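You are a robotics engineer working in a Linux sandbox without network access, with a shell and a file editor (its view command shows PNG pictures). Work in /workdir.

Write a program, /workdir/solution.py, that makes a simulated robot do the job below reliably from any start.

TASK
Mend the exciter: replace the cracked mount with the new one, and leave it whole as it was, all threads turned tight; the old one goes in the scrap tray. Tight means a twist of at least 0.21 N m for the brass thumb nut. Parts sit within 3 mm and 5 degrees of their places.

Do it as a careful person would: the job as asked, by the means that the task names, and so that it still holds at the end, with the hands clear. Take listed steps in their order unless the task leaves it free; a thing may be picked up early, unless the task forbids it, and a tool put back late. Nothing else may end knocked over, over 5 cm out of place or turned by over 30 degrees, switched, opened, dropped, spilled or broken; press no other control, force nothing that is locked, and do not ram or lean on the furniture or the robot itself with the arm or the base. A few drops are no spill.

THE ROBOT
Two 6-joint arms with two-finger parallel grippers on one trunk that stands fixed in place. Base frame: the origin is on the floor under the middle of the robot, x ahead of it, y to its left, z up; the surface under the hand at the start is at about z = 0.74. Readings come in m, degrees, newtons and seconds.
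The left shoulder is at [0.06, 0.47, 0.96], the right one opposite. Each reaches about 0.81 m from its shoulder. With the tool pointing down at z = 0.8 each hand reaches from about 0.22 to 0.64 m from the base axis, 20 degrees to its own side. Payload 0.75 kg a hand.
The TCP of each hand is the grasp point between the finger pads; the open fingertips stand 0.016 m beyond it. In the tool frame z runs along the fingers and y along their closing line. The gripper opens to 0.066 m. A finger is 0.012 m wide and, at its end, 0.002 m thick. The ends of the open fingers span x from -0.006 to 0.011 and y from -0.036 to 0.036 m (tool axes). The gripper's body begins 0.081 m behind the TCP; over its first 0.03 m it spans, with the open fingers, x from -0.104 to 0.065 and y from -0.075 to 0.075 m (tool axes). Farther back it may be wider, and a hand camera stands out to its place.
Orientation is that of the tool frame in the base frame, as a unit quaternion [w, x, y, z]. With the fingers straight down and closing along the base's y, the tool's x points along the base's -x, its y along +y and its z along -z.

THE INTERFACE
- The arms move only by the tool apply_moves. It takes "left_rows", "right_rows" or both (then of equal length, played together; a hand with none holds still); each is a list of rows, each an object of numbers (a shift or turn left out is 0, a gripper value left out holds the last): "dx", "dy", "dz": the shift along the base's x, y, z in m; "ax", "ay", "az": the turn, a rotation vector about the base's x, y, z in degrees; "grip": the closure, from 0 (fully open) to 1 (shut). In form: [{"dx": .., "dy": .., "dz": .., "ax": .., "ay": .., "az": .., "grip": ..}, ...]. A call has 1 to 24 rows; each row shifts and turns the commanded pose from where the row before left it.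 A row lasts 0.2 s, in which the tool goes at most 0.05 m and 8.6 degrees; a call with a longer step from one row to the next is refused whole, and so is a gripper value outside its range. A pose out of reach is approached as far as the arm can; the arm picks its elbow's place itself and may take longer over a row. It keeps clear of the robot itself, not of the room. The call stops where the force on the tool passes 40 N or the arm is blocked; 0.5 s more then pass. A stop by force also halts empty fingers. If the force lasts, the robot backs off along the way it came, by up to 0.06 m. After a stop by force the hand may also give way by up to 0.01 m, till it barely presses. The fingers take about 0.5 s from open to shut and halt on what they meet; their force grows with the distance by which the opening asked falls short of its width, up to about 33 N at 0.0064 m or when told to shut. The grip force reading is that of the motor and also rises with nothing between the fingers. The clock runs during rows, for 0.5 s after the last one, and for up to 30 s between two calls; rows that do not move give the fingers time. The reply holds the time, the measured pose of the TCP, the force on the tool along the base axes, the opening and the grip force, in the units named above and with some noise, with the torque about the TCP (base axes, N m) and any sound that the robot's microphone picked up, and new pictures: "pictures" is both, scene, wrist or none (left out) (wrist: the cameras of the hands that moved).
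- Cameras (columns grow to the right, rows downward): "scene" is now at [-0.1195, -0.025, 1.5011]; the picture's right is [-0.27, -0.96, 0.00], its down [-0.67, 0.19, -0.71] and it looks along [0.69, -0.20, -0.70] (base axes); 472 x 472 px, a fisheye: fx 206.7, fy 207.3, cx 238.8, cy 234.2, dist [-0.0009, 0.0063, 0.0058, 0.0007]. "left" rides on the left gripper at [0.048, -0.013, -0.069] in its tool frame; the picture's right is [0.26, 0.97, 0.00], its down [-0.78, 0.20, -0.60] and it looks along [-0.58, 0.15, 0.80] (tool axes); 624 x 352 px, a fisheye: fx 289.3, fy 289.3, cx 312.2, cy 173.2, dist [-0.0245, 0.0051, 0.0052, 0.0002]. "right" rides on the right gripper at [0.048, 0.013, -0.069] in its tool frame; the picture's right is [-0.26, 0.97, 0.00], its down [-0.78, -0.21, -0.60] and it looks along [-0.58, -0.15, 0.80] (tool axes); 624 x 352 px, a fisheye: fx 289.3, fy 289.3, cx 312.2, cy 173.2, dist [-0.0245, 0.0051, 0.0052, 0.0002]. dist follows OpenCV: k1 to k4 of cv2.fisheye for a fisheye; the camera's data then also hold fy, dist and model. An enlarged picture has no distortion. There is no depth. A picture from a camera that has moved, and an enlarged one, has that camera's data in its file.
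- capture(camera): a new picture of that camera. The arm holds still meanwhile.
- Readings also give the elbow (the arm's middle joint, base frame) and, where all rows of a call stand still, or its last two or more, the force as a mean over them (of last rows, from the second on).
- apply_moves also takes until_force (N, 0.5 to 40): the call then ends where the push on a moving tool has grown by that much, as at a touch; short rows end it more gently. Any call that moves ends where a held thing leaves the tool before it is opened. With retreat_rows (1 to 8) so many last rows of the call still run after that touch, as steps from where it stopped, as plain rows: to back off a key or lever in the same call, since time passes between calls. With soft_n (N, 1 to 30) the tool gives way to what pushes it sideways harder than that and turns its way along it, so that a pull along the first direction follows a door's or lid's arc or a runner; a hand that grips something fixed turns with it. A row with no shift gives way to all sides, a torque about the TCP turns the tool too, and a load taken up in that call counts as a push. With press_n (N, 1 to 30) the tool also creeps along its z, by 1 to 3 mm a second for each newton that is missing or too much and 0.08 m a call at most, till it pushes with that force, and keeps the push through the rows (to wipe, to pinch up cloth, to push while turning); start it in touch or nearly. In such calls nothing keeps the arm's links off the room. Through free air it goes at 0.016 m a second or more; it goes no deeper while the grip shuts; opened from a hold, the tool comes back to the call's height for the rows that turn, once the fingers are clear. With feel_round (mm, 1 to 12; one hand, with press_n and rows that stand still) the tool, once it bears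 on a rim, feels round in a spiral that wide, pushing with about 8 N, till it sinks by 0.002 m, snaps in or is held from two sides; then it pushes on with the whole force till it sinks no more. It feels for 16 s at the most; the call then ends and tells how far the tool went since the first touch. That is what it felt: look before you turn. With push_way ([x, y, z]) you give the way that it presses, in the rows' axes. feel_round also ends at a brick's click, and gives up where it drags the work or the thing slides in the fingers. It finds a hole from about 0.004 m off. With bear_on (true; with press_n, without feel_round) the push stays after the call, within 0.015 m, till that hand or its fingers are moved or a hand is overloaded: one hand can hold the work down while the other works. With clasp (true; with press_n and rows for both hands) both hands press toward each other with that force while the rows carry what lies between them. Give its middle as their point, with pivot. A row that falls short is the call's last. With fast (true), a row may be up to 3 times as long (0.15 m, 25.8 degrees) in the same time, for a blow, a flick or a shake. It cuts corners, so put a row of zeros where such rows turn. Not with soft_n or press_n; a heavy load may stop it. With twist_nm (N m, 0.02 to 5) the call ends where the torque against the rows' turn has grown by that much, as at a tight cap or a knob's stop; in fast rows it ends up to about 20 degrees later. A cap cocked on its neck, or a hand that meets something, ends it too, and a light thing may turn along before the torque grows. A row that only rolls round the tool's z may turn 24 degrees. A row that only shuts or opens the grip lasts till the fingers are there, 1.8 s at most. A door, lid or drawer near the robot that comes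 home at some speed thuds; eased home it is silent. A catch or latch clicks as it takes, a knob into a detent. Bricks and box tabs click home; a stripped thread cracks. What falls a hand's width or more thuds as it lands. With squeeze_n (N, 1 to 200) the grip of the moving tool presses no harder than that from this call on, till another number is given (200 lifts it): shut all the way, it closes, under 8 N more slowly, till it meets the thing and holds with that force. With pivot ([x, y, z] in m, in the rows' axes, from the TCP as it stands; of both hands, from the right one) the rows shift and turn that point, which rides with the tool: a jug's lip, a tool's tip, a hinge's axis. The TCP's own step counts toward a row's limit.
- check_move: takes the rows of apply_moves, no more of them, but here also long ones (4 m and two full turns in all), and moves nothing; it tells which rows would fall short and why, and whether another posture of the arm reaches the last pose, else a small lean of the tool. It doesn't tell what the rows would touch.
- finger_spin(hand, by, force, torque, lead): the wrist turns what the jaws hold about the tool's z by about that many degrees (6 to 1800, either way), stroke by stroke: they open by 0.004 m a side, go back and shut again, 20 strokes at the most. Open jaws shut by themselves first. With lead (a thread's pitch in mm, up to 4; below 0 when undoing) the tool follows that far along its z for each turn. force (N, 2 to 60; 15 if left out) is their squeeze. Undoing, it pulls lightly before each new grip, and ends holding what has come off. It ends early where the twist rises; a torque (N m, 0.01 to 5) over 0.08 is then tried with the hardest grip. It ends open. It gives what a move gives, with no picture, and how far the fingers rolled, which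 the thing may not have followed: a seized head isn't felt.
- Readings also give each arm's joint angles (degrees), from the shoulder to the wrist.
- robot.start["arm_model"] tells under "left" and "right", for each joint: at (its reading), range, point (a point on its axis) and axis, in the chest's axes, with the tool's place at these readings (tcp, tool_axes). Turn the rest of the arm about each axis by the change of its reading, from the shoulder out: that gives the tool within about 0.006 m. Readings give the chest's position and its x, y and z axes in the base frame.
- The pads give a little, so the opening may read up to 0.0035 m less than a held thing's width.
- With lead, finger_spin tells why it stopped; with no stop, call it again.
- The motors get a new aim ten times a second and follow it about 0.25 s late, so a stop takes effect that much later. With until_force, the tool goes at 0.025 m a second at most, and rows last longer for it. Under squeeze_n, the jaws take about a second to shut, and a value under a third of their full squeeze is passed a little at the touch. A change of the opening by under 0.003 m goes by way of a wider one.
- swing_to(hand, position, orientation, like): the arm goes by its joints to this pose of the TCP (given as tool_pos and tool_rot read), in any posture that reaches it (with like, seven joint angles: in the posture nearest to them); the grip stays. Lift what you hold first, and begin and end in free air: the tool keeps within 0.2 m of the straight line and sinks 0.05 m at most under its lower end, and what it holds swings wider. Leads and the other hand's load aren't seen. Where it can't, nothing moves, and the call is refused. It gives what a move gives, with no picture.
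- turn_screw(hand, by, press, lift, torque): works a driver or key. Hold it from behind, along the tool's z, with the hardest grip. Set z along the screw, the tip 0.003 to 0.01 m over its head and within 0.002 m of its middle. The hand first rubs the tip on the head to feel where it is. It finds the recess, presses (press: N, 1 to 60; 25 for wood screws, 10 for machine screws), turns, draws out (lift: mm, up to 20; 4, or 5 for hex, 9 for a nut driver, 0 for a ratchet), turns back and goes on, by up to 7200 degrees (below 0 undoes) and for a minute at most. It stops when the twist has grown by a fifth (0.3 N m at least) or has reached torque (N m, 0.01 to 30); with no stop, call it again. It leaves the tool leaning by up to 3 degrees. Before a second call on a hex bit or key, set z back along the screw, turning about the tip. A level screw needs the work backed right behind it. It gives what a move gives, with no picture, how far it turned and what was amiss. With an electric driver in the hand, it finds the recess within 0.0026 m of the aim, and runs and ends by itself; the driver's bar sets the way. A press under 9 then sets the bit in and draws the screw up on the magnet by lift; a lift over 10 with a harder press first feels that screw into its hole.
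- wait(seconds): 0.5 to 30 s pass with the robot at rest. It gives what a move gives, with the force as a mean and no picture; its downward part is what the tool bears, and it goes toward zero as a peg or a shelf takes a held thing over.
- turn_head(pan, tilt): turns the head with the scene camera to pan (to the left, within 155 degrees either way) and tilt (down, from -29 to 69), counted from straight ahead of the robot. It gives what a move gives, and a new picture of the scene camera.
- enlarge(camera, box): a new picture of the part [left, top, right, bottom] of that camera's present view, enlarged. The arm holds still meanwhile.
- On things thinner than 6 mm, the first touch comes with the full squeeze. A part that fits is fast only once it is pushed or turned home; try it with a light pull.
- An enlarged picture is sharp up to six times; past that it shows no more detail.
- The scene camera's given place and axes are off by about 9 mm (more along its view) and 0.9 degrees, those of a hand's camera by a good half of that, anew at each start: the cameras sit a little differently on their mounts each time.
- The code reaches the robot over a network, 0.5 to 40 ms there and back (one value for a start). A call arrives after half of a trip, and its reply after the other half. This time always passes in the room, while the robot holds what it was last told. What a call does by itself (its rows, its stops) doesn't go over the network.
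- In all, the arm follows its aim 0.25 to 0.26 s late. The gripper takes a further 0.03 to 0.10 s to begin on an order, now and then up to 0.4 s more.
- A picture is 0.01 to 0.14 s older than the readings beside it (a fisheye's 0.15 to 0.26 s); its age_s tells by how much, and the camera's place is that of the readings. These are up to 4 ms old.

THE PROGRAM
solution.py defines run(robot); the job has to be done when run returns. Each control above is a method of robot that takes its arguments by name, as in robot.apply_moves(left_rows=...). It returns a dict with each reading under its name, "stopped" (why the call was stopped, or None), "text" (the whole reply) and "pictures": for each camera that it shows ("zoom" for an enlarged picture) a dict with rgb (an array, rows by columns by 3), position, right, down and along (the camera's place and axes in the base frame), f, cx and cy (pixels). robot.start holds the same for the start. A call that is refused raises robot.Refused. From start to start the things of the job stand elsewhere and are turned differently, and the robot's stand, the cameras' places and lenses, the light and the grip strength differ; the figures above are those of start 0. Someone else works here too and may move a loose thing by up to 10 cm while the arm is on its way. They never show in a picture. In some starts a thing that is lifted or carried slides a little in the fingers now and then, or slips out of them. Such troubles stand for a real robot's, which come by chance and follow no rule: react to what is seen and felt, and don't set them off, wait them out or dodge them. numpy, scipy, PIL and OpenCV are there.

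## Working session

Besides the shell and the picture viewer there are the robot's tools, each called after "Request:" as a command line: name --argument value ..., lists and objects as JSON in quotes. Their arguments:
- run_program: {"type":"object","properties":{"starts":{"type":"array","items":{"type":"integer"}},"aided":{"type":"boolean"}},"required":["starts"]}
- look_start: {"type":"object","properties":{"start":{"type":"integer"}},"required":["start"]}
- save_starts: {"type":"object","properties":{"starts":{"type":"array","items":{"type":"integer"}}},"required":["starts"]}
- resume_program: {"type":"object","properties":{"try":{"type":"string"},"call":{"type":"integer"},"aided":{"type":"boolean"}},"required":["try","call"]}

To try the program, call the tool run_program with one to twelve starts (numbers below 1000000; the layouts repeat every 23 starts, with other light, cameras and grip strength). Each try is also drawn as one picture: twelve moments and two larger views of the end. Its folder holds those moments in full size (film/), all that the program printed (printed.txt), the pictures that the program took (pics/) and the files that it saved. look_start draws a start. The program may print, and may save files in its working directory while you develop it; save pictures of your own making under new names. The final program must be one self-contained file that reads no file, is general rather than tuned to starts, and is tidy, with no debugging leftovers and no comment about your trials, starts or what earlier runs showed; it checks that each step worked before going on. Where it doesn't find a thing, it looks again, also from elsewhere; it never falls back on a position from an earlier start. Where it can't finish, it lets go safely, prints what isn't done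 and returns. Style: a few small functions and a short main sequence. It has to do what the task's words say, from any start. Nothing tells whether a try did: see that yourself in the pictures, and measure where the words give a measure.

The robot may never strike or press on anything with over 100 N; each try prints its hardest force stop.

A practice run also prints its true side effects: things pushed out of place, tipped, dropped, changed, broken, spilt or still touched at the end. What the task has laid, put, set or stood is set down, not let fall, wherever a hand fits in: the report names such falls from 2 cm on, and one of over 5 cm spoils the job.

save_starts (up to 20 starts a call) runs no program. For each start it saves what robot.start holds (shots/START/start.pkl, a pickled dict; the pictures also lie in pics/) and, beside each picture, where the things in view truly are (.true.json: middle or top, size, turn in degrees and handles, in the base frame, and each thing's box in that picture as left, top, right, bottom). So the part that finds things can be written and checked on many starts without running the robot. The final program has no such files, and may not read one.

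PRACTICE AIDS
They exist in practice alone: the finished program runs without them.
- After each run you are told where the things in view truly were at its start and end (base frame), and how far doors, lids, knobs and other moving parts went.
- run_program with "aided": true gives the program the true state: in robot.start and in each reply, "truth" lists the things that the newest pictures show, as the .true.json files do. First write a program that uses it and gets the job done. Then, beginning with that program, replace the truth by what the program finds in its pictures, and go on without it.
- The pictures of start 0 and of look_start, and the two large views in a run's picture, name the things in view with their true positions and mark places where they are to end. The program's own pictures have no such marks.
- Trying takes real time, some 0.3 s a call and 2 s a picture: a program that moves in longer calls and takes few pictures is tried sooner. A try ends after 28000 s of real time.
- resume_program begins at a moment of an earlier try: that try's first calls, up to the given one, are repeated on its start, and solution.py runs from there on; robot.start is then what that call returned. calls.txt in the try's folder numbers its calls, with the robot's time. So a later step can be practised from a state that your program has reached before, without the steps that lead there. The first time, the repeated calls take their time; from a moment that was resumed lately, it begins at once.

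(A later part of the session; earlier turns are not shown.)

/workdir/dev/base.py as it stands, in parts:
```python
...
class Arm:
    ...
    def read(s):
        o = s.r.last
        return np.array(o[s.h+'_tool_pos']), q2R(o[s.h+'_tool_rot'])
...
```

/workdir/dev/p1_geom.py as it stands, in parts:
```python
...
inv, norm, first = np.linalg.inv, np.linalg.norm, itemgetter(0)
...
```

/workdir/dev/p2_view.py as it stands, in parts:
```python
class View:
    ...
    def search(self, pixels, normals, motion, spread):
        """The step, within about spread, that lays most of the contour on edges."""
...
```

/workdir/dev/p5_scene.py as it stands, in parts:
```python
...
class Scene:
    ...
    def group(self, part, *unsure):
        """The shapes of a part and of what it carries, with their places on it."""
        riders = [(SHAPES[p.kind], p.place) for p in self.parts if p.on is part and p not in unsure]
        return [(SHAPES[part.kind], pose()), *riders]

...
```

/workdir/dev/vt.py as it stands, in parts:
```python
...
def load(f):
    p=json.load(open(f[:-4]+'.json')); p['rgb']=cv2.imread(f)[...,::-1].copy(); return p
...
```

```bash
cd /workdir/runs; for s in 1 3 11 13 14 7; do echo "=== $s"; grep -nE "DROP|LIES|MENDED|TROUBLE|PLAN" 045_start$s/notes.txt | cut -c1-120 | awk '{k=$0; sub(/^[0-9]+:/,"",k); if (!(k in seen)) print; seen[k]=1}' | tail -n 26; done
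```

```text
=== 1
195:PLAN right nut [80.0 -200.0 0.0] 5.24 ('right', 30, 46, 15, 32, 15, 0)
229:PLAN right nut [64.5 -152.3 80.0] 5.24 ('right', 30, 32, 15, 36, 15, 0)
252:DROP right nut [64.9 -146.6 74.6] 31.97
262:LIES right nut [67.1 -146.1 -0.0] 0.00 171.85 t 309.40
265:MENDED right nut [67.1 -146.1 -0.0] 0.00
268:PLAN right nut [5.5 -73.6 80.0] 5.97 ('right', 30, 67, 20, 46, 20, 0)
289:DROP right nut [8.0 -71.1 120.1] 24.92
299:LIES right nut [129.2 -31.7 15.0] 180.00 14.59 t 351.00
302:TROUBLE mend there is no place within reach for the right nut
=== 3
420:PLAN right nut [90.0 -300.0 0.0] 55.27 ('right', 30, 22, 44, 110, -31, 105)
435:PLAN right nut [90.0 -300.0 0.0] 57.60 ('right', 30, 142, -38, -10, 37, 106)
466:PLAN right nut [90.0 -300.0 0.0] 58.98 ('right', 30, -9, -31, -10, 44, 100)
515:MENDED right nut [69.9 -290.0 0.0] 0.00
518:PLAN right nut [-5.3 -82.2 80.0] 5.28 ('right', 30, 7, 15, 44, 15, 0)
539:DROP right nut [-4.6 -77.2 117.8] 29.61
549:LIES right nut [-159.9 -176.3 3.0] 180.00 149.99 t 821.90
553:PLAN right nut [90.0 -300.0 0.0] 53.79 ('right', 30, 109, -38, -10, 37, 105)
593:MENDED right nut [67.9 -298.4 0.0] 0.00
596:PLAN right nut [18.5 -224.3 80.0] 5.28 ('right', 30, 6, 15, 31, 15, 0)
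619:DROP right nut [19.7 -218.9 74.3] 33.27
844:TROUBLE drop the right nut is not to be seen
1001:PLAN right nut [77.5 -232.0 80.0] 35.93 ('right', 30, 0, 3, -3, 44, 49)
1008:TROUBLE drop the right nut is not where it was
1717:PLAN right nut [79.7 -239.1 80.0] 22.19 ('right', 30, -74, -31, -4, 37, 22)
1739:DROP right nut [75.3 -245.2 71.3] 24.81
1802:LIES right nut [43.4 -271.9 15.0] 180.00 -2.26 t 1937.30
1806:PLAN right nut [90.0 -300.0 0.0] 86.71 ('right', 30, -5, -4, 20, 17, 159)
1839:PLAN right nut [90.0 -300.0 0.0] 71.26 ('right', 30, 110, -31, -55, 44, 105)
1890:MENDED right nut [76.0 -279.2 -0.0] 0.00
1895:PLAN right bush [80.0 -190.0 0.0] 9.76 ('right', 30, 44, 15, 30, 15, 0)
1929:PLAN right bush [10.8 -49.5 80.0] 6.28 ('right', 30, 30, 20, 60, 20, 0)
1951:DROP right bush [13.5 -48.3 120.1] 24.63
1991:LIES right bush [67.0 -56.7 -0.0] 0.00 16.78 t 2140.50
1995:PLAN right bush [80.0 -190.0 0.0] 725.06 ('right', 30, 101, 35, 90, 35, 0)
1996:TROUBLE mend the right bush is out of reach
=== 11
181:PLAN right nut [80.0 -190.0 0.0] 5.26 ('right', 30, 43, 15, 30, 15, 0)
215:PLAN right nut [20.4 -59.6 80.0] 5.69 ('right', 30, 30, 20, 58, 20, 0)
237:DROP right nut [25.1 -59.7 117.4] 27.66
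291:LIES right nut [85.2 -16.5 -0.0] 0.00 -127.60 t 310.60
295:PLAN right nut [80.0 180.0 0.0] 572.60 ('left', 30, -28, 30, -44, 30, 0)
296:TROUBLE mend the right nut is out of reach
=== 13
181:PLAN right nut [80.0 -220.0 0.0] 5.26 ('right', 30, 44, 15, 28, 15, 0)
215:PLAN right nut [73.7 -219.4 80.0] 5.27 ('right', 30, 28, 15, 29, 15, 0)
238:DROP right nut [76.7 -218.4 74.5] 28.25
248:LIES right nut [79.6 -167.4 15.0] 180.00 -17.99 t 304.80
252:PLAN right nut [80.0 -300.0 0.0] 72.56 ('right', 30, 93, 37, -69, -38, 105)
285:PLAN right nut [110.0 -300.0 0.0] 20.93 ('right', 30, 110, -24, -10, 30, 34)
287:TROUBLE mend a pose is out of the right arm's reach
309:PLAN right nut [110.0 -300.0 0.0] 20.91 ('right', 30, 110, -24, -10, 30, 34)
347:MENDED right nut [106.9 -298.0 0.0] 0.00
350:PLAN right nut [-7.7 -69.3 80.0] 5.86 ('right', 30, 5, 15, 45, 15, 0)
372:DROP right nut [-7.5 -65.8 117.6] 30.22
401:LIES right nut [-33.6 127.8 3.0] 25.62 42.77 t 518.20
405:PLAN right nut [-30.0 180.0 0.0] 473.32 ('left', 30, 223, 44, -33, 17, 2)
421:TROUBLE mend the left hand was stopped in row 4 (left hand): the held thing left the tool; the commanded pose is now
433:PLAN right nut [-10.0 180.0 0.0] 10.13 ('left', 30, -65, 10, -32, 10, 0)
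465:MENDED right nut [-8.5 179.4 -0.1] 0.00
468:PLAN right nut [8.0 -56.8 80.0] 14.89 ('left', 30, -62, 30, -49, 30, 0)
490:DROP right nut [8.1 -58.5 113.4] 14.64
509:LIES right nut [101.3 -23.8 15.0] 180.00 -47.53 t 694.40
513:PLAN right nut [-20.0 220.0 0.0] 732.92 ('left', 30, -11, 37, 32, -38, 105)
514:TROUBLE mend the right nut is out of reach
=== 14
274:DROP left nut [-25.5 222.6 75.0] 30.05
284:LIES left nut [15.3 221.6 15.0] 180.00 15.58 t 346.30
288:PLAN left nut [30.0 290.0 0.0] 60.95 ('left', 30, -65, 37, -118, -38, 105)
328:MENDED left nut [19.8 267.3 -0.0] 0.00
331:PLAN left nut [65.8 199.8 80.0] 5.18 ('left', 30, -31, 15, -34, 15, 0)
354:DROP left nut [70.1 199.3 74.6] 30.33
364:LIES left nut [117.8 217.5 15.0] 180.00 3.68 t 450.90
368:PLAN left nut [30.0 290.0 0.0] 60.95 ('left', 30, -60, 37, -118, -38, 105)
401:PLAN left nut [30.0 290.0 0.0] 18.48 ('left', 30, 59, -18, 17, 44, 28)
403:TROUBLE mend a pose is out of the left arm's reach
463:MENDED left nut [26.8 286.8 0.0] 0.00
466:PLAN left nut [1.7 70.3 80.0] 7.47 ('left', 30, 1, 25, -47, 25, 0)
488:DROP left nut [7.8 72.9 117.7] 26.55
498:LIES left nut [140.7 41.1 0.0] 0.00 -169.69 t 673.80
502:PLAN left nut [110.0 -140.0 0.0] 459.08 ('right', 30, 54, 35, 72, 35, 0)
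517:TROUBLE mend a pose is out of the right arm's reach
520:PLAN left nut [110.0 -140.0 0.0] 536.76 ('right', 30, 54, 35, 72, 35, 0)
521:TROUBLE mend the left nut is out of reach
539:PLAN left nut [110.0 -140.0 0.0] 537.94 ('right', 30, 54, 35, 72, 35, 0)
556:PLAN left nut [110.0 -140.0 0.0] 537.91 ('right', 30, 54, 35, 72, 35, 0)
573:PLAN left nut [110.0 -140.0 0.0] 538.11 ('right', 30, 54, 35, 72, 35, 0)
590:PLAN left nut [110.0 -140.0 0.0] 537.62 ('right', 30, 54, 35, 72, 35, 0)
607:PLAN left nut [110.0 -140.0 0.0] 537.96 ('right', 30, 54, 35, 72, 35, 0)
624:PLAN left nut [110.0 -140.0 0.0] 537.58 ('right', 30, 54, 35, 72, 35, 0)
641:PLAN left nut [110.0 -140.0 0.0] 537.69 ('right', 30, 54, 35, 72, 35, 0)
658:PLAN left nut [110.0 -140.0 0.0] 537.60 ('right', 30, 54, 35, 72, 35, 0)
=== 7
254:PLAN right nut [73.0 -196.1 80.0] 5.17 ('right', 30, 17, 15, 23, 15, 0)
276:DROP right nut [78.5 -197.6 77.4] 29.11
286:LIES right nut [108.0 -149.9 15.0] 180.00 -19.87 t 342.20
290:PLAN right nut [110.0 -300.0 0.0] 63.66 ('right', 30, 70, 37, 101, -38, 105)
301:TROUBLE mend a pose is out of the right arm's reach
304:PLAN right nut [110.0 -300.0 0.0] 78.03 ('right', 30, 70, 37, 101, -38, 106)
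337:PLAN right nut [130.0 -290.0 0.0] 20.41 ('right', 30, -77, -18, -49, 37, 35)
406:MENDED right nut [129.7 -283.3 -0.0] 0.00
409:PLAN right nut [29.6 -288.0 80.0] 5.18 ('right', 30, 12, 15, 14, 15, 0)
431:DROP right nut [33.3 -288.8 74.4] 32.22
521:LIES right nut [114.9 -450.2 -8.5] 25.22 178.34 t 659.70
525:PLAN right nut [110.0 -300.0 0.0] 14.22 ('right', 30, 358, 24, 11, 3, 5)
576:PLAN right nut [110.0 -300.0 0.0] 65.56 ('right', 30, -64, 37, 101, -38, 105)
626:MENDED right nut [111.4 -274.4 -0.0] 0.00
629:PLAN right nut [-27.5 -191.7 80.0] 5.18 ('right', 30, 13, 15, 28, 15, 0)
651:DROP right nut [-31.8 -193.5 74.7] 40.96
695:LIES right nut [-21.5 -301.0 19.0] 88.47 90.04 t 874.10
699:PLAN right nut [130.0 -300.0 0.0] 16.41 ('right', 30, 90, -38, 10, 24, 27)
715:TROUBLE mend the right nut is not where it was
761:PLAN right nut [130.0 -300.0 0.0] 16.15 ('right', 30, 90, -38, 10, 24, 27)
826:PLAN right nut [130.0 -280.0 0.0] 17.10 ('right', 30, 90, -38, 12, 24, 28)
843:TROUBLE mend the right hand was stopped in row 4 (right hand): the held thing left the tool; the commanded pose is n
878:PLAN right nut [110.0 -300.0 0.0] 45.10 ('right', 15, 0, 17, 11, 17, 90)
911:PLAN right nut [130.0 -290.0 0.0] 19.80 ('right', 30, -81, -18, -49, 37, 34)
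965:PLAN right nut [-50.0 -300.0 0.0] 155.78 ('right', 15, 0, 44, 15, 10, 91)
1050:TROUBLE mend there is no place within reach for the right nut
```

```bash
cd /workdir/runs; cat ../dev/drops.py | head -30; python ../dev/drops.py 2>&1 | grep -v "^04[35]" | cut -c1-170 | tail -70
```

```text
import sys,glob,re
for d in sorted(glob.glob('0[3-9]*_start*')):
    try: L=open(d+'/notes.txt').read().split('\n')
    except Exception: continue
    for i,l in enumerate(L):
        if l.startswith('STOPPED') and 'left the tool' in l:
            plan=[x for x in L[:i] if x.startswith('PLAN')]
            last=[x for x in L[max(0,i-8):i] if not x.startswith(('   mv','   settle'))][-1:]
            seeks=[]
            for x in L[i:]:
                if x.startswith('  seek'): seeks.append(x)
                if x.startswith(('PLAN','STEP')): break
            best=max(seeks[-5:],key=lambda s: float(s.split('[')[0].split()[-1])) if seeks else ''
            nxt=[x for x in L[i:] if x.startswith('PLAN')][:2]
            print(d, '|', plan[-1][5:22] if plan else '', '|', (last or [''])[0][:8], l[18:26], '|', len(seeks)//5, best[7:], '|', [n.split(']')[1] for n in nxt])
030_start11 | left nut [1.6 78. | shut l t  row 14  | 1 left nut 0.42 0.86 [-17.6 221.7 -0.0] 0.00 | [' 5.18 left 15 -30.06 -41.60', ' 19.76 left -38.00 30.43 -74.78']
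030_start11 | left nut [1.6 78. |   stroke  row 6 ( | 0  | [' 5.35 right 15 23.42 43.14', ' 5.25 right 15 30.11 43.23']
033_start5 |  | C 42 q6   row 1 ( | 0  | []
034_start0 | new mount [2.9 78 | shut l t  row 14  | 1 new mount 0.52 0.95 [-53.8 241.3 -0.0] 0.00 | [' 3.11 left 30 -9.41 -47.43', ' 3.12 left 30 -70.02 -47.43']
034_start0 | new mount [2.9 78 | shut l t  row 10  | 1 new mount 0.49 0.95 [-59.1 238.9 -0.0] 0.00 | [' 3.12 left 30 -70.02 -47.43', ' 4.67 right 15 74.66 90.33']
034_start12 | platform [2.1 -0. | shut l t  row 14  | 1 platform 0.36 0.82 [79.5 188.4 0.0] 0.00 | [' 4.99 left 25 -46.80 -89.98', ' 5.95 left 15 -47.98 -25.39']
035_start13 | left nut [-0.0 18 | shut l t  row 9 ( | 1 left nut 0.36 0.71 [-14.3 46.1 46.0] 0.00 | [' 12.71 left 10 -88.46 -31.83', ' 22.71 left 44.00 -103.13 30.02']
036_start1 | platform [100.0 2 | shut l t  row 8 ( | 69 platform 0.25 0.86 [1.7 0.9 37.9] 0.00 | [' 5.84 left 35 -90.59 -75.00', ' 0.69 left 20 -37.84 -28.42']
036_start14 | platform [1.3 2.3 | shut r t  row 14  | 1 platform 0.31 0.82 [108.8 -225.1 0.1] 0.00 | [' 8.77 right 10 77.37 90.31', ' 5.87 left 20 -32.89 -46.86']
036_start14 | left nut [0.2 79. | shut l t  row 8 ( | 1 left nut 0.42 0.89 [1.2 182.1 -0.0] 0.00 | [' 5.91 left 20 -39.53 -46.89', ' 6.32 right 15 28.92 38.26']
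036_start2 | new mount [-30.0  | shut l t  row 8 ( | 1 new mount 0.45 0.84 [-113.8 39.1 -3.4] 22.16 | [' 3.90 left 23.50 3.98 -31.17', ' 0.55 left 20 -46.08 -42.58']
036_start4 | new mount [20.0 3 | shut l t  row 8 ( | 1 new mount 0.45 0.97 [-109.7 254.1 -2.4] 25.49 | [' 3.94 left 16.67 2.25 -18.95', ' 0.64 left 15 -18.94 -41.23']
037_start12 | new mount [3.5 78 | shut l t  row 14  | 1 new mount 0.48 0.91 [-87.9 250.5 -0.0] 0.00 | [' 0.75 left 15 6.16 -25.22', ' 6.64 left 30 -14.82 -90.14']
037_start5 | platform [4.5 -0. | shut l t  row 8 ( | 1 platform 0.27 0.81 [105.1 168.0 0.0] 0.00 | [' 22.74 left 25 -62.79 -91.07', ' 5.20 left 15 -17.66 -39.18']
038_start107 | left nut [-20.0 1 |   shot 3  row 11  | 1 left nut 0.47 0.92 [-25.9 170.3 -0.0] 0.00 | [' 9.68 left 10 -39.45 -38.89', ' 9.76 left 15 -44.58 -25.27']
039_start155 | left bush [40.0 3 | shut l t  row 8 ( | 1 left bush 0.33 0.96 [4.8 78.7 46.0] 0.00 | [' 9.70 left 10 -41.77 -18.93', ' 4.80 left 25 -91.01 -60.00']
039_start155 | right nut [2.2 -7 |      TRU  row 14  | 0  | []
041_start120 | left nut [-0.0 18 | shut l t  row 9 ( | 1 left nut 0.45 0.86 [-63.4 154.8 -0.0] 0.00 | [' 19.73 left -38.00 22.98 15.00', ' 9.93 left -24.33 1.70 19.34']
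041_start171 | left nut [-30.0 3 | shut l t  row 9 ( | 1 left nut 0.29 0.91 [2.4 78.7 67.5] 0.00 | [' 5.79 left 15 -25.84 -50.14', ' 9.87 left 10 -25.85 12.50']
041_start180 | platform [-26.3 - | shut l t  row 9 ( | 2 platform 0.25 0.85 [80.1 167.5 0.1] 0.00 | [' 10.68 left 25 -45.29 -76.72', ' 5.36 left 15 -27.83 -44.58']
042_start174 | right nut [80.0 - | shut r t  row 9 ( | 1 right nut 0.57 0.84 [-171.6 -39.4 3.0] 180.00 | [' 27.64 right -31.17 120.06 48.27', ' 96.40 right -3.83 58.63 48
042_start180 | left nut [-0.0 18 |   shot 3  row 9 ( | 1 left nut 0.43 0.90 [2.1 159.9 0.0] 0.00 | [' 9.68 left 10 -33.75 -32.05', ' 9.78 left 15 -40.25 -27.77']
042_start208 | left nut [1.1 79. | shut l t  row 9 ( | 1 left nut 0.40 0.90 [-36.8 170.0 0.0] 0.00 | [' 5.16 left 15 -33.94 -39.33', ' 5.38 right 15 23.76 45.02']
042_start208 | right nut [2.3 -7 | shut r t  row 12  | 1 right nut 0.23 0.83 [40.7 -198.1 16.4] 88.74 | [' 43.22 right 23.50 -0.86 -15.87', ' 56.72 right 37.17 2.75 -15.8
042_start217 | right nut [70.0 2 | shut l t  row 9 ( | 1 right nut 0.29 0.87 [9.0 -77.3 61.0] 0.00 | [' 6.56 left 20 -39.93 -7.82', ' 11.67 left 20 -39.93 -4.15']
```

```bash
cd /workdir/runs; sed -n 619,844p 045_start3/notes.txt | grep -E "seek|shot" | python -c "
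import sys
best=None
for l in sys.stdin:
    w=l.split()
    if w[0]=='seek':
        q=float(w[3])*float(w[4]); m=q*int(w[-2])
        if best is None or m>best[0]: best=(m,q*int(w[-2])/(int(w[-1])+1),l.strip())
    elif best: print(w[1],'%.2f'%best[1],best[2]); best=None
"; python - <<'EOF'
import pickle
log=pickle.load(open('/workdir/runs/045_start3/log.pkl','rb')); last=None
for i,(n,k,o) in enumerate(log):
    T=[(t['centre'],t['tilt']) for t in o.get('truth') or [] if t['name']=='brass thumb nut' and t['centre'][2]<.78 and t['centre'][1]<0]
    if T and T!=last and o.get('clock',0)>900: print(i,o.get('clock'),T); 
    last=T or last
EOF
```

```text
65 0.14 seek right nut 0.34 0.41 [122.3 -365.2 -8.1] 24.57 134.35 57 57
66 0.13 seek right nut 0.32 0.42 [163.0 81.8 4.5] 26.41 0.40 39 39
67 0.17 seek right nut 0.33 0.57 [23.1 -197.5 18.5] 90.26 -180.00 49 54
68 0.09 seek right nut 0.24 0.38 [-159.3 62.3 2.6] 88.57 89.97 72 72
69 0.12 seek right nut 0.32 0.39 [-267.2 83.2 2.7] 92.55 -89.65 57 57
70 0.22 seek right nut 0.37 0.67 [-29.9 -204.5 19.0] 89.54 119.88 49 54
71 0.25 seek right nut 0.38 0.70 [-38.2 -188.8 18.6] 90.58 -74.46 59 61
72 0.14 seek right nut 0.34 0.50 [-49.7 -181.7 19.1] 90.80 -60.00 50 60
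73 0.14 seek right nut 0.32 0.48 [-73.3 -221.9 14.8] 90.94 164.86 56 59
74 0.18 seek right nut 0.35 0.53 [-41.0 -190.2 19.2] 90.75 -74.82 59 59
75 0.12 seek right nut 0.33 0.40 [2.4 -285.4 18.8] 89.63 -75.19 62 70
76 0.14 seek right nut 0.41 0.39 [25.3 -280.5 19.0] 89.56 179.94 60 67
77 0.26 seek right nut 0.38 0.70 [-37.1 -189.1 18.9] 90.25 -74.63 57 57
78 0.18 seek right nut 0.33 0.57 [-37.5 -189.0 19.1] 90.50 -74.66 56 57
79 0.27 seek right nut 0.38 0.75 [-38.3 -189.5 19.2] 89.75 -74.71 64 66
80 0.15 seek right nut 0.35 0.47 [-50.9 -182.7 18.9] 90.79 -60.04 56 60
81 0.00 seek right nut 0.18 0.00 [32.8 -21.2 17.4] 25.00 45.00 0 50
82 0.10 seek right nut 0.23 0.50 [-43.8 69.2 28.7] 89.19 164.96 54 60
83 0.04 seek right nut 0.15 0.28 [-98.8 314.3 3.2] 23.98 -0.86 58 58
84 0.19 seek right nut 0.48 0.44 [7.5 -283.0 19.2] 90.20 0.02 46 51
85 0.28 seek right nut 0.55 0.77 [22.7 -197.9 18.8] 89.82 -179.85 19 28
86 0.20 seek right nut 0.33 0.63 [-37.6 -188.5 18.6] 90.93 -74.52 63 65
87 0.00 seek right nut 0.27 0.00 [19.5 -50.7 60.8] 90.00 30.00 8 56
88 0.06 seek right nut 0.21 0.32 [7.8 42.9 60.7] 89.97 15.10 59 69
89 0.10 seek right nut 0.33 0.30 [164.2 296.2 3.7] 25.73 -0.15 47 47
354 915.4 [([0.562, -0.282, 0.76], 2)]
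361 927.7 [([0.459, -0.18, 0.77], 90)]
726 1903.4 [([0.539, -0.256, 0.759], 180)]
750 1961.7 [([0.539, -0.257, 0.759], 180)]
758 1976.0 [([0.585, -0.286, 0.764], 159)]
759 1976.8 [([0.586, -0.285, 0.764], 159)]
760 1977.9 [([0.587, -0.285, 0.759], 180)]
778 2013.6 [([0.589, -0.284, 0.76], 179)]
787 2032.5 [([0.585, -0.282, 0.768], 106)]
789 2034.3 [([0.572, -0.263, 0.759], 0)]
```

```bash
cd /workdir/runs; sed -n '268,312p' 045_start13/notes.txt | cut -c1-175; echo; sed -n '288,304p' 045_start7/notes.txt | cut -c1-175
```

```text
lifted r tip [79.0 -163.9 98.8] z [-1.4 34.3] F [1.7 0.3 -6.5] Tz -0.20 gap 26.80 31.20 q6 -81.3 t 342.0 
look right [0.2 -2.4 -0.4 0.1 0.3 0.2] 0.75
  locate right nut [-0.1 -1.9 1.5 -1.7 -1.7 -0.0] -> [79.4 -168.6 109.0] 0.75
  shot 23
   mv r - short [0.0 -0.4 -0.2 -0.1 -0.3 0.3] ways [0.0 1.0] dq [4.2 -6.7] q3 54 sag [-1.6 -0.5 0.0] fr [1.4 0.3 0.2] miss [2.8 0.3 4.8 -0.1 -0.8 -0.4] 
   mv r - short [0.0 -0.4 0.3 -0.1 -0.2 0.1] ways [1.0 0.0] dq [6.1 1.3] q3 56 sag [-1.7 -0.5 -0.0] fr [1.3 0.3 0.2] miss [0.1 -0.1 2.0 -0.1 -0.2 -0.1] 
look right [-0.3 2.4 0.8 -0.6 0.1 0.2] 0.95
  locate right nut [0.3 -0.3 1.0 1.9 0.8 0.0] -> [82.4 -304.8 38.1] 0.77
  shot 24
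   mv r - short [-0.1 0.7 0.5 0.0 -0.3 -0.4] ways [1.0 0.0] dq [1.6 -0.2] q3 56 sag [-1.7 -0.5 -0.0] fr [1.3 0.3 0.2] miss [-3.7 -1.0 -9.3 -0.1 0.8 0.0] 
down r tip [83.4 -297.0 16.7] z [-12.1 33.0] F [-14.3 -1.1 12.1] Tz -0.13 gap 26.80 30.90 q6 69.0 t 357.0 
  part [6.4 -5.8 23.3] 104.77
   mv r - short [0.0 -0.4 0.5 -0.1 -0.2 -0.3] ways [-1.0 -1.0] dq [-3.3 -0.4] q3 55 sag [-1.8 -0.4 -0.1] fr [1.4 0.3 0.2] miss [-0.7 -0.1 0.8 -0.0 -0.3 0.2] 
look right [-0.0 0.4 -0.1 -0.4 0.1 -0.0] 0.95
  shot 25
  locate right nut [1.9 -3.6 -1.4 1.0 -0.1 -0.4] -> [88.3 -309.6 13.4] 0.82
SPOT right nut 28.32 [110.0 -300.0] 0.00
PLAN right nut [110.0 -300.0 0.0] 20.93 ('right', 30, 110, -24, -10, 30, 34)
   mv r - short [0.0 -0.2 0.4 0.1 -0.0 -0.2] ways [-1.0 -1.0] dq [-4.3 -2.9] q3 52 sag [-1.8 -0.3 -0.1] fr [1.4 0.3 0.2] miss [-1.2 0.2 0.4 0.1 0.1 0.2] 
TROUBLE mend a pose is out of the right arm's reach
   mv r - short [-0.0 -0.4 0.4 0.0 -0.2 -0.1] ways [-1.0 -1.0] dq [-1.4 -3.6] q3 48 sag [-1.9 -0.2 -0.1] fr [1.4 0.2 0.2] miss [-0.2 0.0 1.7 0.1 -0.2 -0.0] 
SPOT right nut 28.32 [110.0 -300.0] 0.00
PLAN right nut [110.0 -300.0 0.0] 20.93 ('right', 30, 110, -24, -10, 30, 34)
TROUBLE mend a pose is out of the right arm's reach
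   mv r S short [-0.0 0.3 -0.4 0.3 0.4 0.0] ways [0.0 -1.0] dq [-0.3 -5.3] q3 42 sag [-1.9 -0.3 -0.0] fr [1.4 0.3 0.2] miss [-0.2 0.4 0.0 0.4 -0.5 0.1] 
   mv r - short [-0.1 -0.1 -0.1 -0.2 0.0 0.3] ways [-1.0 1.0] dq [-70.2 76.3] q3 118 sag [-1.9 -0.3 -0.0] fr [1.4 0.3 0.2] miss [0.4 -1.0 0.6 -0.2 -0.2 -0.4] 
  seek bed 0.42 0.83 [1.1 0.4 0.1] 0.00 79.64 658 658
  seek bed 0.44 0.83 [1.2 0.4 0.0] 0.00 94.65 658 658
  seek bed 0.48 0.83 [1.1 0.4 0.1] 0.00 86.62 658 658
  seek bed 0.57 0.83 [1.2 0.4 0.0] 0.00 91.97 658 658
  seek bed 0.61 0.83 [1.2 0.4 0.0] 0.00 91.47 658 658
  seek bed 0.67 0.83 [1.2 0.4 0.0] 0.00 90.71 658 658
check bed 0.55 [0.3 -0.2 0.4 0.1 0.0 -0.1]
  seek tray 0.67 0.59 [-26.6 -245.3 0.0] 0.00 77.93 157 157
  seek tray 0.71 0.91 [-25.1 -244.5 0.0] 0.00 -161.73 157 157
  seek tray 0.76 0.92 [-25.2 -244.7 0.0] 0.00 150.07 157 157
  seek tray 0.81 0.89 [-25.1 -244.5 0.0] 0.00 -169.67 157 157
  seek tray 0.82 0.92 [-25.2 -244.7 0.0] 0.00 155.47 157 157
  seek tray 0.84 0.91 [-25.1 -244.6 0.0] 0.00 170.24 157 157
check tray 0.76 [-0.1 0.4 -0.0 0.0 0.0 -0.3]
SPOT right nut 28.23 [110.0 -300.0] 0.00
PLAN right nut [110.0 -300.0 0.0] 20.91 ('right', 30, 110, -24, -10, 30, 34)
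   mv r - short [0.0 0.1 -0.2 -0.1 0.1 -0.1] ways [1.0 -1.0] dq [68.7 -63.8] q3 55 sag [-1.9 -0.3 -0.0] fr [1.4 0.3 0.2] miss [0.3 0.3 0.2 -0.1 -0.0 0.1] 
   mv r - short [0.1 0.3 -0.3 -0.1 0.3 0.1] ways [1.0 1.0] dq [2.8 3.1] q3 58 sag [-1.9 -0.4 0.1] fr [1.5 0.3 0.2] miss [-0.3 0.0 -0.7 -0.2 0.1 -0.2] 
look right [-0.8 2.0 0.6 -0.5 0.1 -0.2] 0.90

STEP 8 mend
SPOT right nut 91.93 [110.0 -300.0] 0.00
PLAN right nut [110.0 -300.0 0.0] 63.66 ('right', 30, 70, 37, 101, -38, 105)
   mv r - short [-0.1 -8.7 -1.5 38.9 10.1 -39.0] ways [-1.0 -1.0] dq [-0.0 -0.1] q3 113 sag [-1.5 -0.3 0.1] fr [1.3 0.4 0.3] miss [-0.4 -0.2 63.2 0.1 0.0 0.0] 
   mv r - short [-8.7 11.3 -37.2 81.8 50.9 -120.1] ways [1.0 -1.0] dq [-0.0 -0.0] q3 77 sag [-1.5 -0.3 0.1] fr [1.3 0.4 0.3] miss [63.3 44.7 63.3 0.3 1.5 49.3] 
   mv r - short [-8.7 16.2 -35.5 88.6 46.0 -129.5] ways [1.0 -1.0] dq [-0.0 -0.0] q3 79 sag [-1.5 -0.3 0.1] fr [1.3 0.4 0.3] miss [63.1 45.3 12.6 0.2 1.4 49.7] 
look right [2.0 -0.4 -0.2 -0.4 -0.2 -0.2] 0.67
  locate right nut [0.3 -0.1 -0.6 0.8 -1.8 -0.1] -> [108.3 -150.0 14.4] 0.79
  shot 25
   mv r - short [-6.9 20.5 -38.4 95.8 43.4 -136.6] ways [1.0 -1.0] dq [-0.0 -0.1] q3 76 sag [-1.5 -0.3 0.4] fr [1.3 0.4 0.4] miss [67.1 64.4 -12.8 0.3 1.5 51.0] 
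look right [-0.4 0.1 -0.3 0.1 0.0 -0.1] 0.71
  hidden right nut 31 103
  shot 26
TROUBLE mend a pose is out of the right arm's reach
   mv r - short [0.0 0.1 -0.0 -0.8 -0.5 0.9] ways [-1.0 -1.0] dq [-12.7 -3.6] q3 111 sag [-1.4 -0.3 0.2] fr [1.3 0.4 0.3] miss [1.5 0.1 0.4 0.0 -0.4 -0.1] 
SPOT right nut 106.17 [110.0 -300.0] 0.00
PLAN right nut [110.0 -300.0 0.0] 78.03 ('right', 30, 70, 37, 101, -38, 106)
```

```bash
cd /workdir/runs; python - <<'EOF'
import glob,re,numpy as np
M=[]
for f in sorted(glob.glob('04[0-5]_*/notes.txt')):
    L=open(f).read().split('\n')
    for i,l in enumerate(L):
        if l.startswith('   mv'):
            m=np.array(re.search(r'miss \[(.*?)\]',l).group(1).split(),float); M.append((np.linalg.norm(m[:3]),np.linalg.norm(m[3:]),f,i,l.strip().endswith(']') and l.count('[')>6))
M.sort(reverse=True); print(len(M))
for m in M[:45]: print('%.0f %.0f'%m[:2],*m[2:])
print(np.percentile([m[0] for m in M],[50,90,99,99.5]))
EOF
head -40 ../dev/t21.py
```

```text
7736
314 40 045_start7/notes.txt 277 False
258 149 043_start14/notes.txt 358 False
231 66 043_start14/notes.txt 366 False
160 95 043_start14/notes.txt 365 False
129 28 041_start180/notes.txt 771 True
100 49 045_start7/notes.txt 291 False
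94 51 045_start7/notes.txt 296 False
88 23 041_start180/notes.txt 767 True
84 27 041_start180/notes.txt 782 True
83 29 041_start180/notes.txt 766 True
81 30 041_start180/notes.txt 776 True
79 50 045_start7/notes.txt 292 False
76 3 045_start3/notes.txt 445 False
75 29 041_start180/notes.txt 778 True
73 3 045_start3/notes.txt 430 False
71 44 041_start180/notes.txt 777 True
67 21 041_start180/notes.txt 785 False
63 0 045_start7/notes.txt 290 False
59 3 041_start180/notes.txt 795 False
55 0 045_start7/notes.txt 276 False
40 2 045_start3/notes.txt 440 False
39 0 045_start3/notes.txt 425 False
33 0 041_start180/notes.txt 794 False
31 4 041_start127/notes.txt 651 False
28 4 043_start13/notes.txt 306 False
17 2 041_start180/notes.txt 754 True
17 2 041_start180/notes.txt 739 True
17 2 045_start5/notes.txt 559 False
16 4 041_start180/notes.txt 724 True
15 2 041_start173/notes.txt 3 False
15 2 042_start224/notes.txt 732 True
15 85 043_start14/notes.txt 351 False
15 10 041_start120/notes.txt 778 True
15 2 042_start127/notes.txt 3 False
15 2 041_start127/notes.txt 662 False
14 2 042_start208/notes.txt 1312 False
14 1 041_start127/notes.txt 3 False
14 85 043_start14/notes.txt 347 False
14 22 042_start122/notes.txt 996 True
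14 2 041_start122/notes.txt 778 True
14 85 043_start14/notes.txt 346 False
14 1 041_start122/notes.txt 746 True
13 2 041_start122/notes.txt 762 True
13 26 042_start122/notes.txt 828 True
13 1 041_start175/notes.txt 656 True
[ 1.56524758  4.00437217  9.93090801 14.27780767]
# Monte Carlo of standing fallen parts up, offline
import sys, time
src=open('t16.py').read().split('for s in map')[0]; exec(src)
rng=np.random.default_rng(int(sys.argv[1]))
def clearance(sc,p,w,pt,h):
    hand=w.hand; tool=hold_at(hand,p,pt,*h[1:]); P=carry(tool,hand_points(w.width+ROOM))
    return min(q.distance(P).min() for q in sc.others(p))*1e3, hand.stretch(raised(tool,max(.03,CLEAR-pt[2])))*1e3
bad=0
for it in range(int(sys.argv[2])):
    s=int(rng.integers(20)); sc,bed=world(s); k=int(rng.integers(2)); p=sc.nuts[k]; y=list(STUDS.values())[k]
    c0=np.array([0,y,0]) if rng.random()<.5 else parking(sc,p,over_stud(sc,y)).place[:3,3]
    while True:
        pt=sc.ground((c0+rng.normal(size=3)*.06)[None],p)[0]
        tilt=90 if rng.random()<.7 else 180
        fr=landed(p,pose(axes=turn([0,0,rng.uniform(0,360)])@turn([0,tilt,0])),pt)
        if pt[2]<.02 and min(q.distance(p.corners(fr)+[0,0,.001]).min() for q in sc.others(p))>0: break
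    p.set(fr,None); line='%2d %s %d,%d t%d h%d:'%(s,p.name[0],*(pt[:2]*1e3),tilt,heading_of(fr[:2,2])); t=time.time(); flag=''
    for n in range(6):
        if tilt_of(p.frame())<8: break
        try: pl=parking(sc,p,over_stud(sc,y))
        except Trouble: line+=' NOPLACE'; flag='<<<<'; break
        w=plan(sc,p,p.frame(),pl.place)
        a=clearance(sc,p,w,grip_point(p,p.frame()),w.take); b=clearance(sc,p,w,grip_point(p,raised(pl.place,.007)),w.put)
        line+=' [%s%s c%d l%d>%d t%d d%.0f/%.0f s%d/%d @%s]'%(w.hand.side[0],'F'*(w.width<.02),w.cost,w.take.lean,w.put.lean,tilt_of(w.rest),a[0],b[0],a[1],b[1],d(pl))
        if min(a[0],b[0])<1 or max(a[1],b[1])>598 or w.cost>500: flag='<<<<'
        p.set(settled(p,w.rest,pl.place),None)
    else: flag='<<<<'
    bad+=bool(flag); print(line,'%.0fs'%(time.time()-t),flag,flush=True)
print('bad',bad)
```

```bash
cd /workdir/runs; sed -n '716,726p;750,800p' 041_start180/notes.txt | sed -E 's/sag \[[^]]*\] fr \[[^]]*\] //' | cut -c1-165; echo; sed -n '420,432p' 045_start3/notes.txt | sed -E 's/sag \[[^]]*\] fr \[[^]]*\] //' | cut -c1-165; echo;  sed -n '645,653p' 041_start127/notes.txt | sed -E 's/sag \[[^]]*\] fr \[[^]]*\] //' | cut -c1-165
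```

```text
   feel 4 [-1.2 0.5 -2.2 3.1 4.0 0.2] [-0.7 -0.1] [18.9 -16.0 -1.3]
   feel 5 [-1.5 0.5 -2.2 2.8 3.7 0.0] [0.8 -0.5] [15.3 -13.7 -1.1]
   feel 6 [-1.8 0.9 -2.2 2.9 3.4 0.3] [-0.3 1.3] [16.8 -15.5 -1.0]
   feel 7 [-2.8 -0.2 -3.7 2.7 2.9 0.0] [-0.8 -1.5] [13.0 -11.3 -1.3]
look left [0.4 0.3 0.1 0.1 0.3 0.1] 0.83
  bed hidden
  locate platform [0.3 1.1 -0.2 2.1 -0.5 0.6] -> [-1.0 2.0 74.8] 0.68
  shot 75
  WHERE [-4.0 2.0 -4.5] [2.4 -4.5] 0.93 F [14.3 -12.2 -1.7] gap 40.00 956.70
   mv l S short [-0.5 1.3 0.2 0.1 -0.7 0.2] ways [0.0 1.0] dq [-1.3 8.2] q3 78 miss [3.6 5.8 -14.9 1.6 3.6 1.0] [-0.0 -0.8 -0.0 0.6 -0.5 -0.3]
look left [1.3 0.3 1.1 -0.0 0.4 0.1] 0.92
   feel 4 [-6.2 3.5 3.9 0.3 -2.1 -0.4] [-0.7 -0.1] [2.3 -4.5 -11.6]
   feel 5 [0.2 1.3 1.4 4.1 -4.7 0.4] [0.8 -0.5] [-9.7 10.9 -0.1]
   feel 6 [-3.9 2.9 3.5 0.9 -0.9 1.0] [-0.3 1.3] [3.5 -5.8 -10.3]
   feel 7 [-0.3 1.1 1.5 3.6 -4.3 0.9] [-0.8 -1.5] [-6.4 11.3 0.2]
   feel 8 [-5.3 3.4 4.3 -0.2 -3.4 -1.2] [1.9 0.7] [1.7 -5.1 -11.7]
   mv l - short [0.2 1.8 -0.5 -0.3 -0.2 0.6] ways [1.0 -1.0] dq [1.7 -2.4] q3 83 miss [-2.2 -0.4 -17.2 0.9 1.4 0.0] [-0.0 -0.8 -0.0 0.6 -0.5 -0.3]
look left [-0.2 0.1 -0.2 0.1 0.0 -0.0] 0.30
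  bed hidden
  locate platform [-0.7 4.1 -1.3 7.7 1.1 1.1] -> [5.3 3.7 66.4] 0.41
  locate platform [-0.5 7.9 -2.5 14.3 1.2 3.1] -> [5.5 7.6 65.2] 0.56
  shot 78
  WHERE [2.5 7.6 -14.1] [0.2 -13.3] 2.89 F [-15.6 14.5 12.9] gap 40.20 986.30
   feel 0 [-1.9 -1.4 1.2 12.2 -6.9 0.9] [0.0 0.0] [9.8 -13.9 -4.4]
   feel 1 [-2.0 4.0 31.1 0.5 -0.8 0.3] [-0.0 0.0] [9.0 -6.1 -7.4]
TROUBLE put_on a pose is out of the left arm's reach
SPOT platform 24.32 [80.0 160.0] 45.00
   mv l - short [0.0 0.1 -0.2 0.3 0.7 0.1] ways [0.0 1.0] dq [-0.1 0.5] q3 87 miss [-0.9 -1.0 2.6 3.8 -0.3 -0.1] [-0.0 -0.8 -0.1 0.7 -0.2 -0.2]
   mv l - short [-1.2 -0.1 7.6 26.1 8.2 -15.4] ways [0.0 1.0] dq [0.1 14.8] q3 110 miss [31.9 76.3 2.8 14.0 11.9 23.0] [-0.4 -0.8 0.3 1.1 0.2 -0.6]
   mv l - short [-1.0 0.2 10.3 35.0 1.7 -34.1] ways [1.0 0.0] dq [0.9 -4.4] q3 108 miss [22.8 78.7 -32.0 7.5 -8.4 20.5] [-0.4 -0.7 0.3 1.1 0.6 -0.6]
look left [2.2 0.4 0.7 -0.0 -0.0 0.0] 0.41
  locate platform [-0.0 0.1 0.5 -0.9 0.3 1.1] -> [46.7 74.0 53.3] 0.62
  shot 79
   mv l - short [-4.4 1.8 11.1 34.1 0.7 -37.9] ways [1.0 1.0] dq [2.3 -2.6] q3 106 miss [39.0 110.7 -54.3 11.7 -10.0 22.9] [-0.4 -0.7 0.3 1.1 0.6 -0.6]
down l tip [36.5 43.6 84.5] z [22.3 -50.9] F [-1.1 -19.1 26.9] Tz 0.66 gap 40.20 33.10 q6 -151.4 t 1007.6 
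  part [-51.2 -120.6 52.2] 15.30
TROUBLE put_on the platform does not come down
SPOT platform 13.52 [80.0 160.0] 45.00
   mv l - short [-2.9 -9.1 22.5 23.4 -4.4 -21.0] ways [0.0 -1.0] dq [9.1 -21.6] q3 96 miss [29.2 75.4 -7.9 17.8 4.2 23.7] [-0.4 -0.7 0.7 1.1 0.2 -0.6]
   mv l - short [-0.9 -0.0 6.1 18.9 7.6 -18.0] ways [0.0 1.0] dq [0.0 20.1] q3 100 miss [21.9 67.7 3.4 32.9 20.7 20.3] [-0.8 -0.7 1.1 1.5 0.6 -1.0]
   mv l - short [-1.5 0.3 7.2 20.0 4.8 -24.6] ways [0.0 1.0] dq [-0.3 3.1] q3 105 miss [22.9 70.0 -13.5 23.7 2.0 17.2] [-0.8 -0.7 1.5 1.5 1.0 -1.0]
look left [4.8 -0.1 0.1 -0.0 -0.0 0.1] 0.00
  locate platform [0.0 0.0 0.2 -0.0 -0.0 0.2] -> [53.2 72.2 41.1] 0.69
  shot 80
   mv l - short [-1.8 1.5 7.5 21.2 3.0 -27.8] ways [0.0 1.0] dq [-1.5 -0.3] q3 105 miss [21.4 74.8 -32.6 21.3 -2.6 16.7] [-0.8 -0.7 1.5 1.5 1.0 -1.0]
down l tip [56.3 79.6 65.7] z [29.5 -49.1] F [9.4 -9.2 8.8] Tz -0.10 gap 40.20 32.60 q6 -163.7 t 1026.7 
  part [-27.9 -91.0 34.4] 21.41
   mv l - short [-3.8 -16.4 27.2 7.7 -8.1 -23.7] ways [-1.0 1.0] dq [9.7 -24.0] q3 82 miss [16.8 63.4 13.4 8.5 -10.2 16.3] 
look left [1.4 0.4 -0.1 0.3 0.0 -0.0] 0.39
  shot 81
  seek platform 0 0.00 [52.1 69.0 0.0] 0.00
  seek platform 0 0.00 [52.1 69.0 0.0] 0.00
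  seek platform 0 0.00 [52.1 69.0 0.0] 0.00
  seek platform 0 0.00 [52.1 69.0 0.0] 0.00
  seek platform 0 0.00 [52.1 69.0 0.0] 0.00
  shot 82
   mv l - short [-0.0 -4.9 3.3 -0.4 -0.8 1.6] ways [-1.0 1.0] dq [0.1 -0.2] q3 57 miss [0.2 0.2 32.6 0.0 0.1 0.1] 
   mv l - short [-0.6 -2.8 -9.4 -0.4 11.1 -2.9] ways [-1.0 -1.0] dq [-88.8 75.6] q3 120 miss [6.5 2.4 58.9 0.1 -1.1 -2.3] 
  seek platform 0.17 0.50 [25.1 44.5 15.2] 9.09
  seek platform 0.24 0.54 [29.3 43.2 11.2] 8.38
  seek platform 0.25 0.34 [224.5 105.8 -12.0] 0.01
  seek platform 0.25 0.39 [224.9 105.3 -12.0] 0.00

PLAN right nut [90.0 -300.0 0.0] 55.27 ('right', 30, 22, 44, 110, -31, 105)
   mv r - short [0.1 0.2 -0.2 0.0 0.3 -0.4] ways [1.0 -1.0] dq [43.3 -11.7] q3 105 miss [0.1 0.4 -0.4 -0.4 -0.2 0.1] 
   mv r - short [-0.1 1.3 -0.0 -1.7 -0.4 2.0] ways [1.0 -1.0] dq [7.5 1.0] q3 106 miss [0.9 0.1 -8.9 0.0 -0.2 -0.0] 
look right [-1.3 0.6 0.6 -0.1 -0.1 -0.1] 0.70
  locate right nut [-0.3 0.1 -1.0 0.6 -1.3 0.2] -> [-221.4 -16.6 2.0] 0.80
  shot 41
   mv r - short [-2.7 5.9 -3.0 -4.7 -2.6 3.4] ways [1.0 -1.0] dq [0.0 0.1] q3 103 miss [21.4 7.3 -32.1 0.0 -0.1 -0.1] 
look right [-0.3 0.2 0.3 -0.1 0.1 -0.1] 0.72
  locate right nut [-0.0 0.1 0.2 -0.1 -0.1 0.2] -> [-221.4 -16.5 2.1] 0.80
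  shot 42
   settle 5 [16.0 7.4 -268.9 -22.7 3.6 -1.0]
   mv r - short [-3.1 12.1 -7.1 -4.5 -2.2 3.2] ways [1.0 -1.0] dq [25.0 -0.4] q3 103 miss [24.9 12.2 -67.0 -2.5 0.4 -0.5] 
TROUBLE mend a pose is out of the right arm's reach

  locate tray [6.8 20.9 -0.1 -0.0 -0.0 0.1] -> [31.9 -264.1 -0.0] 0.48
  locate right mount [0.2 0.1 -0.2 -0.2 0.1 -0.0] -> [24.2 -284.0 60.3] 0.77
  shot 57
   mv r - short [0.1 0.3 0.7 -0.2 -0.4 0.3] ways [1.0 -1.0] dq [6.2 -5.0] q3 72 miss [-3.1 -0.9 -6.2 -0.3 0.4 0.0] 
look right [0.0 -0.1 0.1 -0.0 0.1 0.1] 0.37
  locate right mount [-0.5 -0.2 0.1 0.0 0.4 0.0] -> [35.0 -263.1 30.3] 0.73
  shot 58
   mv r - short [0.4 2.3 0.2 0.3 1.3 -0.3] ways [1.0 1.0] dq [0.4 1.0] q3 72 miss [-11.2 -3.8 -28.6 -2.3 3.0 0.3] 
down r tip [44.1 -259.7 41.2] z [28.7 13.5] F [5.9 1.4 18.1] Tz -0.07 gap 37.60 32.90 q6 19.4 t 842.9 
```

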